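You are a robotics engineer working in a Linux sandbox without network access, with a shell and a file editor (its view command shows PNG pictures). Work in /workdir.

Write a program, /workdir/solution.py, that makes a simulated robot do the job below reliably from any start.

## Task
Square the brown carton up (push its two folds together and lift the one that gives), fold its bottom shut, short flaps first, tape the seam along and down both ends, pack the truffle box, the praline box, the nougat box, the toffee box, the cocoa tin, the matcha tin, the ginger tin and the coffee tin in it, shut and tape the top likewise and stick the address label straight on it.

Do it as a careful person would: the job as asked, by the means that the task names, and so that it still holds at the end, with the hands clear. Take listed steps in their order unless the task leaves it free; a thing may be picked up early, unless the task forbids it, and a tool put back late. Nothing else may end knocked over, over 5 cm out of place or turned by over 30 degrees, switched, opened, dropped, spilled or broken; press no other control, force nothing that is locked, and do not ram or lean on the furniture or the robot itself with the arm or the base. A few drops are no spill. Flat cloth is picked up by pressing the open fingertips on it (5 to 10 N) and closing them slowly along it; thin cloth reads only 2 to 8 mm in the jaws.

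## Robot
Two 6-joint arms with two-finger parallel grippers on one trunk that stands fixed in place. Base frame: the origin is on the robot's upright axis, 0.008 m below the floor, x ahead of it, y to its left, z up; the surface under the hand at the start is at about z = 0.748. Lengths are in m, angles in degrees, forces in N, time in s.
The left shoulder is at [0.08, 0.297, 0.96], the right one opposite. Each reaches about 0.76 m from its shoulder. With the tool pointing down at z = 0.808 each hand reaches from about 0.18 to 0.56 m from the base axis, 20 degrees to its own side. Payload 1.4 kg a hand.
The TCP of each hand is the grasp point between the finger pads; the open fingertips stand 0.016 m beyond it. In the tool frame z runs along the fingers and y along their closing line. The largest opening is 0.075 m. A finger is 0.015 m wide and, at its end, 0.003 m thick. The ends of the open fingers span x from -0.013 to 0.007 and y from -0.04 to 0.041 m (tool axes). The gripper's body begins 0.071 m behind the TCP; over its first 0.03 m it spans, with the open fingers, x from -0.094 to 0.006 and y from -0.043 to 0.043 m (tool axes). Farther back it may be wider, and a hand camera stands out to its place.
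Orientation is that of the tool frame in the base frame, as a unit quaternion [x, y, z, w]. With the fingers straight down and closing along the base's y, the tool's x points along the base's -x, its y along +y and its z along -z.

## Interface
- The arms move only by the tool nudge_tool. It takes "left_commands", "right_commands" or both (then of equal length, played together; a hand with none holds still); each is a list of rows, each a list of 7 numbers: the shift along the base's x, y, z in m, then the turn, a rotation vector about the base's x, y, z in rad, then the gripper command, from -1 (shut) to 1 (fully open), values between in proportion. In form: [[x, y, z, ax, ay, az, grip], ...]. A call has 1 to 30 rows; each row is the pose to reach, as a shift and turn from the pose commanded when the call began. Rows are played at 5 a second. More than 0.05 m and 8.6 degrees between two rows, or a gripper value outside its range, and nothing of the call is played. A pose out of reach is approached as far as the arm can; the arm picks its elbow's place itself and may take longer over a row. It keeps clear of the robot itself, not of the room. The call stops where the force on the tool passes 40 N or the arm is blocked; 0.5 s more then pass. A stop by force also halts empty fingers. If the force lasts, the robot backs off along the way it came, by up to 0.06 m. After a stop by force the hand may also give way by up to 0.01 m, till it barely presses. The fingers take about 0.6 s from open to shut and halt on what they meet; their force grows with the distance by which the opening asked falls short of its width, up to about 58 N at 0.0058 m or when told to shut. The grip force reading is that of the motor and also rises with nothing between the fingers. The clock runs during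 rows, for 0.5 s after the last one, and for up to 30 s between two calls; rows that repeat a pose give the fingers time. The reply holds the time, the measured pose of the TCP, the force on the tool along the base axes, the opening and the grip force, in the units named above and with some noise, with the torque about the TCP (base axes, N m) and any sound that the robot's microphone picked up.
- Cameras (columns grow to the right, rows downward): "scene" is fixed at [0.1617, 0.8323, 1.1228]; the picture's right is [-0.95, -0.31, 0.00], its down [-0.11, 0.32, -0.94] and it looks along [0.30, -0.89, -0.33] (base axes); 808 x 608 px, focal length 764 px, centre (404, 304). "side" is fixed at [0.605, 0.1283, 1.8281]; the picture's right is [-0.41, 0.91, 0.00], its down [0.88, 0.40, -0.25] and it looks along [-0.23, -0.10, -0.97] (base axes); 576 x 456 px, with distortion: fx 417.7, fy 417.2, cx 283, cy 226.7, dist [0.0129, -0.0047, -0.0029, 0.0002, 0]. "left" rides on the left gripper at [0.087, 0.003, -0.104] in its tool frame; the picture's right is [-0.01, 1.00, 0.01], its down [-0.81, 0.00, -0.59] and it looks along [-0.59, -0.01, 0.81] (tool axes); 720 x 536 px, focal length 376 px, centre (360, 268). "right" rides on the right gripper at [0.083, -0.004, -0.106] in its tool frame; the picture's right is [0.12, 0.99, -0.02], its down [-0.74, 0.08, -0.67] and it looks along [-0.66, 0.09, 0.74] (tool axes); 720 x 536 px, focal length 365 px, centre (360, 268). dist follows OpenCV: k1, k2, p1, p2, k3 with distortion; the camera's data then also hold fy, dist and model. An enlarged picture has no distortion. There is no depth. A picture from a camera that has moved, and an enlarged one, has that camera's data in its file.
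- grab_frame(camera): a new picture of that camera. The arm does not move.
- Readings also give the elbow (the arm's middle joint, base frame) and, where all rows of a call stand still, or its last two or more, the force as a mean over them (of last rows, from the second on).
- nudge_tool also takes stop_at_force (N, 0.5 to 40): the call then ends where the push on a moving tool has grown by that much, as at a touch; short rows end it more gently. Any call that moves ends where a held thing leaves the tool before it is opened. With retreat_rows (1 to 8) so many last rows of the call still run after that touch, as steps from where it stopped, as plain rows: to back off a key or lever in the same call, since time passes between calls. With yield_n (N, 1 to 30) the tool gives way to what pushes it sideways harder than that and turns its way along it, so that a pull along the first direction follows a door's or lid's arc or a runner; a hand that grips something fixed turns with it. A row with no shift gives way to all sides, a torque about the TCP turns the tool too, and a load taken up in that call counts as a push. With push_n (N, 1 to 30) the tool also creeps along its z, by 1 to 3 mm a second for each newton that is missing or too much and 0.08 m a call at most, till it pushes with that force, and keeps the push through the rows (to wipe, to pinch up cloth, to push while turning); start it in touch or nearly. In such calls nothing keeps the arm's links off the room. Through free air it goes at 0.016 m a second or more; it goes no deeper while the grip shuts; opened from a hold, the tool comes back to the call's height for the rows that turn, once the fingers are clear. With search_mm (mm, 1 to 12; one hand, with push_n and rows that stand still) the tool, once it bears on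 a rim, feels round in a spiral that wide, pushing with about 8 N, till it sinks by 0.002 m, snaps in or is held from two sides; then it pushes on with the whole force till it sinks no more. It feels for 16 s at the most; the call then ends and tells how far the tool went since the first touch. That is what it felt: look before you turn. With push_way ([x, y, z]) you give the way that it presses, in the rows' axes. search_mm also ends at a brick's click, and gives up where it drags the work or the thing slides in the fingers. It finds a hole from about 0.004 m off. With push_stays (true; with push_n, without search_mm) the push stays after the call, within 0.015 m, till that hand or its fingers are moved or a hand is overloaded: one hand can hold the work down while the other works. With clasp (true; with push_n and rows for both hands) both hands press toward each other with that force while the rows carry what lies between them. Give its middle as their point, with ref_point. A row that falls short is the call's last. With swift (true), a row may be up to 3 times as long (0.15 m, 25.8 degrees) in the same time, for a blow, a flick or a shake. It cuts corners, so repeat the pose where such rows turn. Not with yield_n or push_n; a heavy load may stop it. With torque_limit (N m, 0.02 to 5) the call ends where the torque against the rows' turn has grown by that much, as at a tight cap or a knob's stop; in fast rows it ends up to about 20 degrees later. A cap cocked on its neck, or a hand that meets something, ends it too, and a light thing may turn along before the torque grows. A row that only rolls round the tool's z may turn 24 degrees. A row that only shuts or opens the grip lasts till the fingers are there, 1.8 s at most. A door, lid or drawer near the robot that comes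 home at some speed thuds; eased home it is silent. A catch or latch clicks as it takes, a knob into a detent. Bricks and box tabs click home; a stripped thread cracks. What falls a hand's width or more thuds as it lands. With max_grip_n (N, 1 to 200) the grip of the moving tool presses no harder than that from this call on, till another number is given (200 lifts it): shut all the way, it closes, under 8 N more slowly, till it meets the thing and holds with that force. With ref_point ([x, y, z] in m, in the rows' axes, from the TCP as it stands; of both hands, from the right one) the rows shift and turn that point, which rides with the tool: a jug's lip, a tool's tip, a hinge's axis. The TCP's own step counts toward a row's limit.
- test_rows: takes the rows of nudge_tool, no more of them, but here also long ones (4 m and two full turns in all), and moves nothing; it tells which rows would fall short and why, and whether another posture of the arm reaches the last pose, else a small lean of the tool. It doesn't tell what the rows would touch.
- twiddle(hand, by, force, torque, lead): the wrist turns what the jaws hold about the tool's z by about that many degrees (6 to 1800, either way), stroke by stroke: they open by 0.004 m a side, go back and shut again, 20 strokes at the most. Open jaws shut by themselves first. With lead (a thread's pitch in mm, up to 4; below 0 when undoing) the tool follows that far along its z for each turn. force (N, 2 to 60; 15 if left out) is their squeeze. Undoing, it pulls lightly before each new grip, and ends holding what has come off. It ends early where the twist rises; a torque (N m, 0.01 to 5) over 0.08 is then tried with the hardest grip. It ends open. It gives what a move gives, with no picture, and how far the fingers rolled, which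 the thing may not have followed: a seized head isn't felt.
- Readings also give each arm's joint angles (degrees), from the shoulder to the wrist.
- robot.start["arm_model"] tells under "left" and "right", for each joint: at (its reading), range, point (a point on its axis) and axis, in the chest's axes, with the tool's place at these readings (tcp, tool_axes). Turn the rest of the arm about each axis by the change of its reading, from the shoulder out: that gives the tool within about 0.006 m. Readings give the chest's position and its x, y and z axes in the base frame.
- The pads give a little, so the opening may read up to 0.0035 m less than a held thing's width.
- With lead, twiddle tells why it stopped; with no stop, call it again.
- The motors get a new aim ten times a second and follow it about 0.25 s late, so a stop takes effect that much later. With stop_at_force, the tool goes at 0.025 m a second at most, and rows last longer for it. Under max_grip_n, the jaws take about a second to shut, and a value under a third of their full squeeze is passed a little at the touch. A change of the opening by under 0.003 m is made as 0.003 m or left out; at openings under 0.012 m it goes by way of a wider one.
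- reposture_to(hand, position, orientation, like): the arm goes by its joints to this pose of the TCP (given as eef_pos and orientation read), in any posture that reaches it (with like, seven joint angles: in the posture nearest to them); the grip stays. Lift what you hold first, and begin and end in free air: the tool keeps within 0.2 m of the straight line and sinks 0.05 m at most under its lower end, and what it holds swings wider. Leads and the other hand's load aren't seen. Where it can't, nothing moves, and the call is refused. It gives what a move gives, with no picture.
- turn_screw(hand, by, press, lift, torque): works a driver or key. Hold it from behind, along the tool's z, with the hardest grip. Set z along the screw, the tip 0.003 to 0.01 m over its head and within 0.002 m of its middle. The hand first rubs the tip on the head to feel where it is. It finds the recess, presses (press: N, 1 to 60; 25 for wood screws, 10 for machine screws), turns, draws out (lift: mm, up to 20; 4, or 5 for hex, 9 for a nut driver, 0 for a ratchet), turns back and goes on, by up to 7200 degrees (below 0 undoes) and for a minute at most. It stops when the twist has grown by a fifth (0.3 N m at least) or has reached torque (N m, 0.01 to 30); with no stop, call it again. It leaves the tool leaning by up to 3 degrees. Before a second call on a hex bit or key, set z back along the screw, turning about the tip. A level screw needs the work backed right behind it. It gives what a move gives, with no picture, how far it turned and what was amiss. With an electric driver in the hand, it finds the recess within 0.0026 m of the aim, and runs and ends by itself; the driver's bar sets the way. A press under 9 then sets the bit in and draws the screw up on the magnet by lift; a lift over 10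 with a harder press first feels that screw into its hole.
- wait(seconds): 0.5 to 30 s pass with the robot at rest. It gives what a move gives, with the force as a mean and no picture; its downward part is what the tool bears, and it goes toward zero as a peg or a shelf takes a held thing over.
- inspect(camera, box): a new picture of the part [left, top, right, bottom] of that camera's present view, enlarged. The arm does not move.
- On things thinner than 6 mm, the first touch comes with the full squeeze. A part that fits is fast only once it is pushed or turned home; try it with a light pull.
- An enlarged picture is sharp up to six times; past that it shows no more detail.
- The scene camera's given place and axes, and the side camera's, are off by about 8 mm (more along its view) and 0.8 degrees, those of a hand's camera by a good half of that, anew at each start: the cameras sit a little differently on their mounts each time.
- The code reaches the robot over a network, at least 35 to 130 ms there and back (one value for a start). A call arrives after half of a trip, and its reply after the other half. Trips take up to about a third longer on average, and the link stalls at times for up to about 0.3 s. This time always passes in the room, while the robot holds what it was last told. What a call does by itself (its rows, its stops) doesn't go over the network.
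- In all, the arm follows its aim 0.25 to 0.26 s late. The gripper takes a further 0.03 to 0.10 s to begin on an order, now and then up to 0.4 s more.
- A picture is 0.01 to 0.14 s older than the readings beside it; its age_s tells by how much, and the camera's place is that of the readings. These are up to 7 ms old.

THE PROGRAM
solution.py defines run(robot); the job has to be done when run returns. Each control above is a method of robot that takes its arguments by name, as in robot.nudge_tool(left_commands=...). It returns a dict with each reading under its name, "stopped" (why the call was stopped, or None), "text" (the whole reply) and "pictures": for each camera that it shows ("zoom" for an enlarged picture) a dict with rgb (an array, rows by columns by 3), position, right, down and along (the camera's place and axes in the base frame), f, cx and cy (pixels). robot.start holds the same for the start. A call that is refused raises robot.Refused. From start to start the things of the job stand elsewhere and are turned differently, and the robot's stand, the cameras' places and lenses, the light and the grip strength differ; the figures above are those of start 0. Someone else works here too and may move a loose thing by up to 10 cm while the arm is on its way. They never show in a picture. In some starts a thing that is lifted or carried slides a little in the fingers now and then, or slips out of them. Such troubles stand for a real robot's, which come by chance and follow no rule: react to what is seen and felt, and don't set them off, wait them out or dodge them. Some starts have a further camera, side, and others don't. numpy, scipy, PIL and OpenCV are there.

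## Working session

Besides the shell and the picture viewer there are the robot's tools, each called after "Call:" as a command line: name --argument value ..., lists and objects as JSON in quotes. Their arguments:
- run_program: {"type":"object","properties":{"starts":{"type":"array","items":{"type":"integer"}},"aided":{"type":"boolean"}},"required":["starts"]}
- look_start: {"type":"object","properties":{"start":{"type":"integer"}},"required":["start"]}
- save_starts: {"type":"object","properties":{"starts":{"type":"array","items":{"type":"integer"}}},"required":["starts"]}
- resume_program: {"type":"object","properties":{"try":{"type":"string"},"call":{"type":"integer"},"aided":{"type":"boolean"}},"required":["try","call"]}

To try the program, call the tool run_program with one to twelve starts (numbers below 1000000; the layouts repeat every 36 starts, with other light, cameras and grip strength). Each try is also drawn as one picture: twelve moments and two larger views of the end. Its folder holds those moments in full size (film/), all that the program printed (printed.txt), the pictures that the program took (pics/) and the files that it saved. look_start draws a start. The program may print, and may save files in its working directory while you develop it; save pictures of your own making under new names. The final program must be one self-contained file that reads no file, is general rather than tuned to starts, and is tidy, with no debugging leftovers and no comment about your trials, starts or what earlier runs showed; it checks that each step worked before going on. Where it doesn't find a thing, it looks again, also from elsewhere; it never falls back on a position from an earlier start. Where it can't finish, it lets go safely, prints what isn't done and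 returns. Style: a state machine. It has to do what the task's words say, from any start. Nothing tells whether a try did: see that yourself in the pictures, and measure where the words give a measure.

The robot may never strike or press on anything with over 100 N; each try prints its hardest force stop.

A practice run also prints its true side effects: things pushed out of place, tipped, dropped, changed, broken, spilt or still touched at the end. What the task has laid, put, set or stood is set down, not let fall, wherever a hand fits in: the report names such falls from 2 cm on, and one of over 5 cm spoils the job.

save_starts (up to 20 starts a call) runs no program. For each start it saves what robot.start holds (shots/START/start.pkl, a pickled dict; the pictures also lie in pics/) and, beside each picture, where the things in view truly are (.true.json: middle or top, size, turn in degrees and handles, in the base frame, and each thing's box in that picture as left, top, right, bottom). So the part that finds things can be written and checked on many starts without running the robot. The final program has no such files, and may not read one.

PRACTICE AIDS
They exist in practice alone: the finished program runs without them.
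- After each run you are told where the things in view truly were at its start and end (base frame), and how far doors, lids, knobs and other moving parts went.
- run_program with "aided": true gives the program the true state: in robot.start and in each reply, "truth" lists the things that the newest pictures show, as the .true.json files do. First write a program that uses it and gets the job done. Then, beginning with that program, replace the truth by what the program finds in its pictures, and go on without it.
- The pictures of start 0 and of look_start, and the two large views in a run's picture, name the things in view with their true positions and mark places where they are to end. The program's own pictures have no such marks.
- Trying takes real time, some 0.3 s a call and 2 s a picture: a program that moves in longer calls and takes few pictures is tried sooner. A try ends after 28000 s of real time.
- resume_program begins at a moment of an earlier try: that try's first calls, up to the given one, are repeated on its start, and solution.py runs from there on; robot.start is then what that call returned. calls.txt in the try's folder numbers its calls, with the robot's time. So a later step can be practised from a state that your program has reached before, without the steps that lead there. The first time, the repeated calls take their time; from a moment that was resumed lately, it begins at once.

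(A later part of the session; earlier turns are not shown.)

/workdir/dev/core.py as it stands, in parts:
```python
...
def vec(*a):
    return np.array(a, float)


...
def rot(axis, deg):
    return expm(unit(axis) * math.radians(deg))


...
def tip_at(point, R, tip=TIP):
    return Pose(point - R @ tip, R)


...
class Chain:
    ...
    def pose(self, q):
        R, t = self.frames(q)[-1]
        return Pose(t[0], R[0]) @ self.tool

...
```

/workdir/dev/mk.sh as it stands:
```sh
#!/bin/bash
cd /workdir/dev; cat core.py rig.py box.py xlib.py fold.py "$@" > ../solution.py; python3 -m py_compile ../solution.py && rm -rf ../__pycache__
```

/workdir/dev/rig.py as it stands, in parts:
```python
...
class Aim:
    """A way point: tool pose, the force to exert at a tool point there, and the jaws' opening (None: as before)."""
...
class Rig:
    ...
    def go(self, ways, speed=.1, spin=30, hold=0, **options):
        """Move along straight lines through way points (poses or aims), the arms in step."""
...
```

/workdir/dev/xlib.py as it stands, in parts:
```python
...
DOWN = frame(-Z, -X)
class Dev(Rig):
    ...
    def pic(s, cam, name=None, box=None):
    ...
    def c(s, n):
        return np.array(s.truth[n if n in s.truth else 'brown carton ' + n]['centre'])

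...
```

Call:
resume_program --try "023_start0" --call 88 --aided true

```text
start 0: the program ran to its end; ended at 174 s after 33 calls; force stops 0; side effects: order carton back bottom is still touched; order carton right bottom is still touched; order carton front bottom is still touched; picture: runs/034_start0/film.png
truly, at the start (base frame, m): brown carton middle [0.387, 0.045, 0.749], turned -89.0 degrees; truffle box middle [0.423, 0.257, 0.766], turned -152.0 degrees; brown carton inside top [0.343, 0.044, 0.831], turned -89.0 degrees; praline box middle [0.328, 0.382, 0.766], turned 79.0 degrees; nougat box middle [0.602, 0.26, 0.766], turned 83.0 degrees; toffee box middle [0.51, 0.197, 0.766], turned -107.0 degrees; cocoa tin middle [0.322, 0.272, 0.766], turned 84.0 degrees; matcha tin middle [0.476, 0.336, 0.766], turned -6.0 degrees; ginger tin middle [0.392, 0.38, 0.766], turned 173.0 degrees; coffee tin middle [0.311, 0.206, 0.766], turned 79.0 degrees; address label middle [0.366, -0.559, 0.823], turned -68.0 degrees; brown carton back bottom flap middle [0.3, -0.117, 0.759], turned to 0.0 degrees (shut 90.0, open 0.0); brown carton front bottom flap middle [0.296, 0.043, 0.749], turned to 0.0 degrees (shut 90.0, open 0.0); brown carton left bottom flap middle [0.299, 0.078, 0.756], turned to 0.0 degrees (shut 90.0, open 0.0); brown carton back wall middle [0.391, -0.115, 0.759], turned to 178.0 degrees (shut 90.0, open 0.0); brown carton left wall middle [0.387, 0.08, 0.756], turned to 2.0 degrees (shut 90.0, open 0.0)
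truly, at the end (base frame, m): brown carton middle [0.483, -0.157, 0.907], turned -37.0 degrees; truffle box middle [0.423, 0.257, 0.766], turned -152.0 degrees; praline box middle [0.328, 0.382, 0.766], turned 79.0 degrees; nougat box middle [0.602, 0.26, 0.766], turned 83.0 degrees; toffee box middle [0.51, 0.197, 0.766], turned -107.0 degrees; cocoa tin middle [0.322, 0.272, 0.766], turned 84.0 degrees; matcha tin middle [0.476, 0.336, 0.766], turned -6.0 degrees; ginger tin middle [0.392, 0.38, 0.766], turned 173.0 degrees; coffee tin middle [0.311, 0.206, 0.766], turned 79.0 degrees; address label middle [0.366, -0.559, 0.823], turned -68.0 degrees; brown carton right bottom flap middle [0.56, -0.132, 0.972], turned to 34.6 degrees (shut 90.0, open 0.0); brown carton back bottom flap middle [0.479, 0.014, 0.966], turned to 12.3 degrees (shut 90.0, open 0.0); brown carton front bottom flap middle [0.486, -0.152, 0.996], turned to -24.9 degrees (shut 90.0, open 0.0); brown carton left bottom flap middle [0.392, 0.009, 0.977], turned to -6.2 degrees (shut 90.0, open 0.0); brown carton right wall middle [0.57, -0.146, 0.891], turned to 131.5 degrees (shut 90.0, open 0.0); brown carton back wall middle [0.47, 0.003, 0.876], turned to 48.5 degrees (shut 90.0, open 0.0)
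truly, parts that move: brown carton back bottom flap turns from 90 (shut) to 0 (open) degrees: 0 at the start, -1.4 to 20.6 on the way, 12.3 at the end; brown carton front bottom flap turns from 90 (shut) to 0 (open) degrees: 0 at the start, -28.6 to 0 on the way, -24.9 at the end; brown carton left bottom flap turns from 90 (shut) to 0 (open) degrees: 0 at the start, -6.5 to 0 on the way, -6.2 at the end; brown carton back wall turns from 90 (shut) to 0 (open) degrees: 178 at the start, 48.5 to 178 on the way, 48.5 at the end; brown carton left wall turns from 90 (shut) to 0 (open) degrees: 2 at the start, 2 to 2 on the way, 2 at the end; brown carton right bottom flap turns from 90 (shut) to 0 (open) degrees: -0 at the start, -0.7 to 52.8 on the way, 34.6 at the end; brown carton right wall turns from 90 (shut) to 0 (open) degrees: 70.3 at the start, 70.3 to 135 on the way, 131.5 at the end

-0.08 #95 r tip [ 0.4867 -0.1121  0.9613] e [0 2 0] F [ 1.4 -4.2  4.5] w8.6
  T (50, 45, 0.008) Bbf=-1 Bw=95 C@0.361,-0.117,0.880 fbf=-0 lbf=-0 rbf=44 rw=85
-0.3 #97 r tip [ 0.4845 -0.1103  0.9584] e [1 1 3] F [ 2.1 -2.9  4.7] w25.2
  T (58, 38, 0.025) Bbf=-1 Bw=95 C@0.359,-0.114,0.879 fbf=-0 lbf=-0 rbf=44 rw=85
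-0.48   !! 99 None ['right hand out of reach, approached as far as the arm can: row 2 (row 2: the arm would meet the other arm; short by 0.011 m and 7.0 degrees)', 'the right forearm leant on something, up to 5 N']
#99 r tip [ 0.4775 -0.0906  0.9511] e [0 0 0] F [-1.  -4.9  5.1] w40.7
  T (70, 28, 0.04) Bbf=-1 Bw=95 C@0.358,-0.114,0.879 fbf=-0 lbf=-0 rbf=42 rw=85
0.05   !! 101 None ['right hand out of reach, approached as far as the arm can: row 1 (row 1: the arm would meet the other arm; short by 0.017 m and 7.0 degrees)']
#101 r tip [ 0.4774 -0.0906  0.9512] e [0 0 0] F [ 0.1 -2.1  4.1] w40.7
  T (85, 15, 0.04) Bbf=-1 Bw=95 C@0.358,-0.114,0.879 fbf=-0 lbf=-0 rbf=42 rw=85
0.3   !! 103 None ['right hand out of reach, approached as far as the arm can: row 1 (row 1: the arm would meet the other arm; short by 0.015 m and 6.0 degrees)']
#103 r tip [ 0.4774 -0.0906  0.9512] e [0 0 0] F [ 1.8 -3.   4.4] w40.7
  T (100, 8, 0.04) Bbf=-1 Bw=95 C@0.358,-0.114,0.879 fbf=-0 lbf=-0 rbf=42 rw=85
  !! 105 None ['right hand out of reach, approached as far as the arm can: row 1 (row 1: the arm would meet the other arm; short by 0.005 m and 6.0 degrees)']
  T  Bbf=-1 Bw=95 C@0.358,-0.114,0.879 fbf=-0 lbf=-0 rbf=42 rw=85
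KEEP pre call 106
right right 0.35 [(1.0, 0.04), (1.0, 0.04), (1.0, 0.04), (1.0, 0.04), (0.8, 0.04), (0.6, 0.04)] [(78, 40, -62), (78, 40, -62), (78, 40, -62), (78, 40, -62), (60, 30, -66), (40, 30, -67)]
#112 r tip [ 0.55   -0.1009  0.964 ] e [ 51 -28  27] F [ 7.9 -8.6 16.5] w3.6
  T (1, 2) Bbf=8 C@0.484,-0.144,0.892 fbf=-24 lbf=-3 rbf=37 rw=127
#114 r tip [ 0.5542 -0.0808  0.962 ] e [49 -2 65] F [-2.1 -3.4 18.9] w2.9
  T (3, 4) Bbf=16 C@0.477,-0.133,0.908 fbf=-26 lbf=-6 rbf=46 rw=119
#116 r tip [ 0.5533 -0.1197  0.9773] e [ 16 -12  -6] F [ 1.6 -4.4 -1.9] w3.6
  T (3, 2, 1, 0) Bbf=8 C@0.489,-0.155,0.898 fbf=-23 lbf=-4 rbf=31 rw=135
#118 r tip [ 0.5545 -0.079   0.9615] e [37 10 81] F [-6.7  0.9 18. ] w2.9
  T (1, 2, 3, 4, 5) Bbf=21 C@0.469,-0.130,0.915 fbf=-29 lbf=-6 rbf=53 rw=114
#120 r tip [ 0.5527 -0.1136  0.979 ] e [15 -6 -4] F [ 6.2 -2.5  0.3] w3.6
  T (4, 3, 2, 1, 0) Bbf=12 C@0.483,-0.157,0.907 fbf=-25 lbf=-6 rbf=35 rw=132
KEEP right call 121
```

```bash
cd /workdir/dev
cat > e9.py <<'E'

def run(robot):
    b=Dev(robot); L,R=b.arms; zt=.748; z=zt+.009
    b.go({L:L.pose+vec(0,.05,0)})
    y=-.06
    def test(name,Rm,w,K,d):
        p=vec(.39,y,z)
        A=lambda q,F=0: Aim(tip_at(q,Rm,K),-Z*F,w,K)
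        b.go({R:A(p+Z*.03)},speed=.15,spin=40); b.go({R:A(p+Z*.015-d*.02)}); b.go({R:A(p+Z*.015)},speed=.03,hold=2); f0=R.force.copy()
        b.go({R:[A(p),A(p,20)]},speed=.04,hold=1); b.pic('scene'); c0=b.c('brown carton'); t0=R.pose@K
        out=[]
        for s in (.03,.06,.09):
            b.go({R:A(p+d*s,20)},speed=.04,hold=2); out.append((round((R.force-f0)@d,1),round(R.force[2],1),int(1e3*((R.pose@K)-t0)@d)))
            if out[-1][2]>18: break
        b.pic('scene'); print(name,out,'carton',np.round((b.c('brown carton')-c0)*1e3))
        q=R.pose@K; b.go({R:[A(q),A(q+Z*.03)]},speed=.1)
    test('open vertical',DOWN,.04,vec(-.003,0,.016),-Y)
    test('shut vertical',DOWN,0,vec(-.003,0,.016),Y)
    test('outer edge',rot(X,25)@DOWN,0,vec(-.003,-.002,.016),-Y)
    test('camera edge',rot(Y,-25)@DOWN,0,vec(.007,0,.016),Y)
    test('pad edge',rot(X,25)@DOWN,.03,vec(-.003,-.015,.016),-Y)
    test('tri edge',rot(Y,15)@DOWN,0,vec(-.013,0,.016),Y)
E
./mk.sh e9.py
```

```text
(no output)
```

Call:
run_program --starts '[0]' --aided true

```text
start 0: the program crashed; ended at 85 s after 56 calls; force stops 0; side effects: order carton left is still touched; picture: runs/035_start0/film.png
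truly, at the start (base frame, m): brown carton middle [0.387, 0.045, 0.749], turned -89.0 degrees; truffle box middle [0.423, 0.257, 0.766], turned -152.0 degrees; brown carton inside top [0.343, 0.044, 0.831], turned -89.0 degrees; praline box middle [0.328, 0.382, 0.766], turned 79.0 degrees; nougat box middle [0.602, 0.26, 0.766], turned 83.0 degrees; toffee box middle [0.51, 0.197, 0.766], turned -107.0 degrees; cocoa tin middle [0.322, 0.272, 0.766], turned 84.0 degrees; matcha tin middle [0.476, 0.336, 0.766], turned -6.0 degrees; ginger tin middle [0.392, 0.38, 0.766], turned 173.0 degrees; coffee tin middle [0.311, 0.206, 0.766], turned 79.0 degrees; address label middle [0.366, -0.559, 0.823], turned -68.0 degrees; brown carton back bottom flap middle [0.3, -0.117, 0.759], turned to 0.0 degrees (shut 90.0, open 0.0); brown carton front bottom flap middle [0.296, 0.043, 0.749], turned to 0.0 degrees (shut 90.0, open 0.0); brown carton left bottom flap middle [0.299, 0.078, 0.756], turned to 0.0 degrees (shut 90.0, open 0.0); brown carton back wall middle [0.391, -0.115, 0.759], turned to 178.0 degrees (shut 90.0, open 0.0); brown carton left wall middle [0.387, 0.08, 0.756], turned to 2.0 degrees (shut 90.0, open 0.0)
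truly, at the end (base frame, m): brown carton middle [0.394, -0.055, 0.749], turned -87.0 degrees; truffle box middle [0.423, 0.257, 0.766], turned -152.0 degrees; brown carton inside top [0.35, -0.057, 0.831], turned -87.0 degrees; praline box middle [0.328, 0.382, 0.766], turned 79.0 degrees; nougat box middle [0.602, 0.26, 0.766], turned 83.0 degrees; toffee box middle [0.51, 0.197, 0.766], turned -107.0 degrees; cocoa tin middle [0.322, 0.272, 0.766], turned 84.0 degrees; matcha tin middle [0.476, 0.336, 0.766], turned -6.0 degrees; ginger tin middle [0.392, 0.38, 0.766], turned 173.0 degrees; coffee tin middle [0.311, 0.206, 0.766], turned 79.0 degrees; address label middle [0.366, -0.559, 0.823], turned -68.0 degrees; brown carton left wall middle [0.392, -0.02, 0.756], turned to 2.0 degrees (shut 90.0, open 0.0); brown carton front bottom flap middle [0.303, -0.059, 0.749], turned to 0.0 degrees (shut 90.0, open 0.0); brown carton left bottom flap middle [0.305, -0.024, 0.756], turned to 0.0 degrees (shut 90.0, open 0.0); brown carton front top flap middle [0.485, -0.05, 0.749], turned to 0.0 degrees (shut 90.0, open 0.0); brown carton left top flap middle [0.48, -0.015, 0.756], turned to 0.0 degrees (shut 90.0, open 0.0)
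truly, parts that move: brown carton back bottom flap turns from 90 (shut) to 0 (open) degrees: 0 at the start, 0 to 0 on the way, 0 at the end; brown carton front bottom flap turns from 90 (shut) to 0 (open) degrees: 0 at the start, 0 to 0 on the way, 0 at the end; brown carton left bottom flap turns from 90 (shut) to 0 (open) degrees: 0 at the start, 0 to 0 on the way, 0 at the end; brown carton back wall turns from 90 (shut) to 0 (open) degrees: 178 at the start, 178 to 178 on the way, 178 at the end; brown carton left wall turns from 90 (shut) to 0 (open) degrees: 2 at the start, 2 to 2 on the way, 2 at the end; brown carton back top flap turns from 90 (shut) to 0 (open) degrees: 0 at the start, 0 to 0 on the way, 0 at the end; brown carton front top flap turns from 90 (shut) to 0 (open) degrees: 0 at the start, 0 to 0 on the way, 0 at the end; brown carton left top flap turns from 90 (shut) to 0 (open) degrees: 0 at the start, 0 to 0 on the way, 0 at the end
open vertical [(np.float64(-4.8), np.float64(19.4), 4), (np.float64(-6.6), np.float64(18.6), 15), (np.float64(-6.4), np.float64(18.3), 43)] carton [  9. -35.   4.]
shut vertical [(np.float64(-2.5), np.float64(20.9), 3), (np.float64(-5.5), np.float64(20.6), 5), (np.float64(-7.8), np.float64(21.1), 6)] carton [0. 0. 0.]
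outer edge [(np.float64(-6.3), np.float64(15.6), 4), (np.float64(-5.6), np.float64(15.2), 35)] carton [ -2. -32.   0.]
camera edge [(np.float64(-1.7), np.float64(23.7), 3), (np.float64(-3.3), np.float64(23.9), 4), (np.float64(-5.7), np.float64(23.3), 5)] carton [0. 0. 0.]
pad edge [(np.float64(-5.7), np.float64(16.2), 3), (np.float64(-6.1), np.float64(16.4), 31)] carton [  0. -25.   0.]
Traceback (most recent call last):
  File "solution.py", line 706, in run
    test('tri edge',rot(Y,15)@DOWN,0,vec(-.013,0,.016),Y)
    ~~~~^^^^^^^^^^^^^^^^^^^^^^^^^^^^^^^^^^^^^^^^^^^^^^^^^
  File "solution.py", line 697, in test
    b.go({R:A(p+d*s,20)},speed=.04,hold=2); out.append((round((R.force-f0)@d,1),round(R.force[2],1),int(1e3*((R.pose@K)-t0)@d)))
    ~~~~^^^^^^^^^^^^^^^^^^^^^^^^^^^^^^^^^^
  File "solution.py", line 418, in go
    return self.play({arm: row + row[-1:] * hold for arm, row in rows.items()}, **options)
           ~~~~~~~~~^^^^^^^^^^^^^^^^^^^^^^^^^^^^^^^^^^^^^^^^^^^^^^^^^^^^^^^^^^^^^^^^^^^^^^
  File "solution.py", line 382, in play
    raise Trouble(f'the {arm.name} hand does not reach {np.round(aim.pose.p, 3)}')
<run_path>.Trouble: the right hand does not reach [0.382 0.022 0.776]
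```

```bash
cd /workdir/dev; cat > e9.py <<'E'

def run(robot):
    b=Dev(robot); L,R=b.arms; zt=.748; z=zt+.009
    RL=rot(X,-20)@DOWN; pl=vec(.39,.12,z)
    b.go({L:[tip_at(pl+Z*.04,RL),tip_at(pl,RL),Aim(tip_at(pl,RL),-Z*28,0)]})
    def test(name,Rm,w,K,d):
        p=vec(.39,-.14,z)
        A=lambda q,F=0,G=0: Aim(tip_at(q,Rm,K),-Z*F+d*G,w,K)
        b.go({R:A(p+Z*.03)},speed=.15,spin=40); b.go({R:A(p+Z*.015-d*.02)}); b.go({R:A(p+Z*.015)},speed=.03,hold=2); f0=R.force.copy()
        b.go({R:[A(p),A(p,10)]},speed=.04,hold=1); b.pic('scene'); c0=b.c('brown carton'); t0=R.pose@K
        out=[]
        for s in (3,5,7,9,11,13,15):
            b.go({R:A(p,10,s)},speed=.04,hold=2); out.append('%.1f/%.1f:%d'%((R.force-f0)@d,R.force[2]-f0[2],1e3*((R.pose@K)-t0)@d))
            if ((R.pose@K)-t0)@d>.014: break
        b.pic('scene'); print(name,*out,'carton',np.round((b.c('brown carton')-c0)*1e3))
        q=R.pose@K; b.go({R:[A(q),A(q+Z*.03)]},speed=.1)
    test('open vertical',DOWN,.04,vec(-.003,0,.016),-Y)
    test('shut vertical',DOWN,0,vec(-.003,0,.016),-Y)
    test('outer edge',rot(X,25)@DOWN,0,vec(-.003,-.002,.016),-Y)
    test('camera edge',rot(Y,-25)@DOWN,0,vec(.007,0,.016),-Y)
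    test('outer edge 50',rot(X,50)@DOWN,0,vec(-.003,-.002,.016),-Y)
E
./mk.sh e9.py
```

```text
(no output)
```

Call:
run_program --starts '[0]' --aided true

```text
start 0: the program ran to its end; ended at 88 s after 67 calls; force stops 0; side effects: order carton left is still touched; picture: runs/036_start0/film.png
truly, at the start (base frame, m): brown carton middle [0.387, 0.045, 0.749], turned -89.0 degrees; truffle box middle [0.423, 0.257, 0.766], turned -152.0 degrees; brown carton inside top [0.343, 0.044, 0.831], turned -89.0 degrees; praline box middle [0.328, 0.382, 0.766], turned 79.0 degrees; nougat box middle [0.602, 0.26, 0.766], turned 83.0 degrees; toffee box middle [0.51, 0.197, 0.766], turned -107.0 degrees; cocoa tin middle [0.322, 0.272, 0.766], turned 84.0 degrees; matcha tin middle [0.476, 0.336, 0.766], turned -6.0 degrees; ginger tin middle [0.392, 0.38, 0.766], turned 173.0 degrees; coffee tin middle [0.311, 0.206, 0.766], turned 79.0 degrees; address label middle [0.366, -0.559, 0.823], turned -68.0 degrees; brown carton back bottom flap middle [0.3, -0.117, 0.759], turned to 0.0 degrees (shut 90.0, open 0.0); brown carton front bottom flap middle [0.296, 0.043, 0.749], turned to 0.0 degrees (shut 90.0, open 0.0); brown carton left bottom flap middle [0.299, 0.078, 0.756], turned to 0.0 degrees (shut 90.0, open 0.0); brown carton back wall middle [0.391, -0.115, 0.759], turned to 178.0 degrees (shut 90.0, open 0.0); brown carton left wall middle [0.387, 0.08, 0.756], turned to 2.0 degrees (shut 90.0, open 0.0)
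truly, at the end (base frame, m): brown carton middle [0.387, 0.03, 0.749], turned -88.0 degrees; truffle box middle [0.423, 0.257, 0.766], turned -152.0 degrees; brown carton inside top [0.342, 0.029, 0.831], turned -88.0 degrees; praline box middle [0.328, 0.382, 0.766], turned 79.0 degrees; nougat box middle [0.602, 0.26, 0.766], turned 83.0 degrees; toffee box middle [0.51, 0.197, 0.766], turned -107.0 degrees; cocoa tin middle [0.322, 0.272, 0.766], turned 84.0 degrees; matcha tin middle [0.476, 0.336, 0.766], turned -6.0 degrees; ginger tin middle [0.392, 0.38, 0.766], turned 173.0 degrees; coffee tin middle [0.311, 0.206, 0.766], turned 79.0 degrees; address label middle [0.366, -0.559, 0.823], turned -68.0 degrees; brown carton right wall middle [0.392, -0.165, 0.752], turned to 2.0 degrees (shut 90.0, open 0.0); brown carton back wall middle [0.391, -0.129, 0.759], turned to 178.0 degrees (shut 90.0, open 0.0); brown carton left wall middle [0.386, 0.066, 0.756], turned to 2.1 degrees (shut 90.0, open 0.0); brown carton back bottom flap middle [0.3, -0.132, 0.759], turned to 0.0 degrees (shut 90.0, open 0.0); brown carton right top flap middle [0.48, -0.162, 0.752], turned to -0.0 degrees (shut 90.0, open 0.0)
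truly, parts that move: brown carton back bottom flap turns from 90 (shut) to 0 (open) degrees: 0 at the start, 0 to 0 on the way, 0 at the end; brown carton front bottom flap turns from 90 (shut) to 0 (open) degrees: 0 at the start, 0 to 0 on the way, 0 at the end; brown carton left bottom flap turns from 90 (shut) to 0 (open) degrees: 0 at the start, 0 to 0 on the way, 0 at the end; brown carton back wall turns from 90 (shut) to 0 (open) degrees: 178 at the start, 178 to 178 on the way, 178 at the end; brown carton left wall turns from 90 (shut) to 0 (open) degrees: 2 at the start, 2 to 2.1 on the way, 2.1 at the end; brown carton left top flap turns from 90 (shut) to 0 (open) degrees: 0 at the start, 0 to 0 on the way, 0 at the end; brown carton front top flap turns from 90 (shut) to 0 (open) degrees: 0 at the start, 0 to 0 on the way, 0 at the end; brown carton back top flap turns from 90 (shut) to 0 (open) degrees: 0 at the start, 0 to 0 on the way, 0 at the end
open vertical -0.8/11.9:1 -3.0/12.1:2 -3.6/11.7:3 -5.8/11.8:4 -7.5/12.4:5 -6.7/12.7:18 carton [0. 0. 0.]
shut vertical -1.4/10.9:1 -3.9/11.9:2 -5.3/11.5:3 -7.0/11.7:4 -7.3/11.4:17 carton [ 0. -1.  0.]
outer edge -1.5/12.1:1 -3.4/12.3:1 -5.3/11.7:2 -6.2/12.4:3 -7.4/12.0:6 -7.6/13.5:10 -8.4/14.0:16 carton [0. 0. 0.]
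camera edge -1.0/12.3:1 -2.2/13.0:2 -5.1/13.2:3 -5.2/12.6:8 -6.4/13.8:13 -6.6/14.0:27 carton [0. 0. 0.]
outer edge 50 -2.1/11.5:0 -2.6/10.6:1 -4.4/11.2:2 -4.4/11.5:4 -4.7/12.5:7 -5.1/13.6:11 -5.1/13.7:14 carton [0. 0. 0.]
```

```bash
cd /workdir; ls; ls dev; wc -l dev/*.py
```

```text
dev
pics
runs
shots
solution.py
start0
box.py
core.py
crop.py
e1.py
e2.py
e3.py
e4.py
e5.py
e6.py
e7.py
e8.py
e9.py
fold.py
grid.py
hull.py
lay.py
mk.sh
old
q
rig.py
t1.py
t2.py
t3.py
v.sh
xlib.py
   54 dev/box.py
  287 dev/core.py
   10 dev/crop.py
   30 dev/e1.py
   25 dev/e2.py
   21 dev/e3.py
   23 dev/e4.py
   19 dev/e5.py
   30 dev/e6.py
   18 dev/e7.py
   26 dev/e8.py
   21 dev/e9.py
   45 dev/fold.py
   13 dev/grid.py
   12 dev/hull.py
   25 dev/lay.py
  200 dev/rig.py
   27 dev/t1.py
   35 dev/t2.py
   35 dev/t3.py
   98 dev/xlib.py
 1054 total
```

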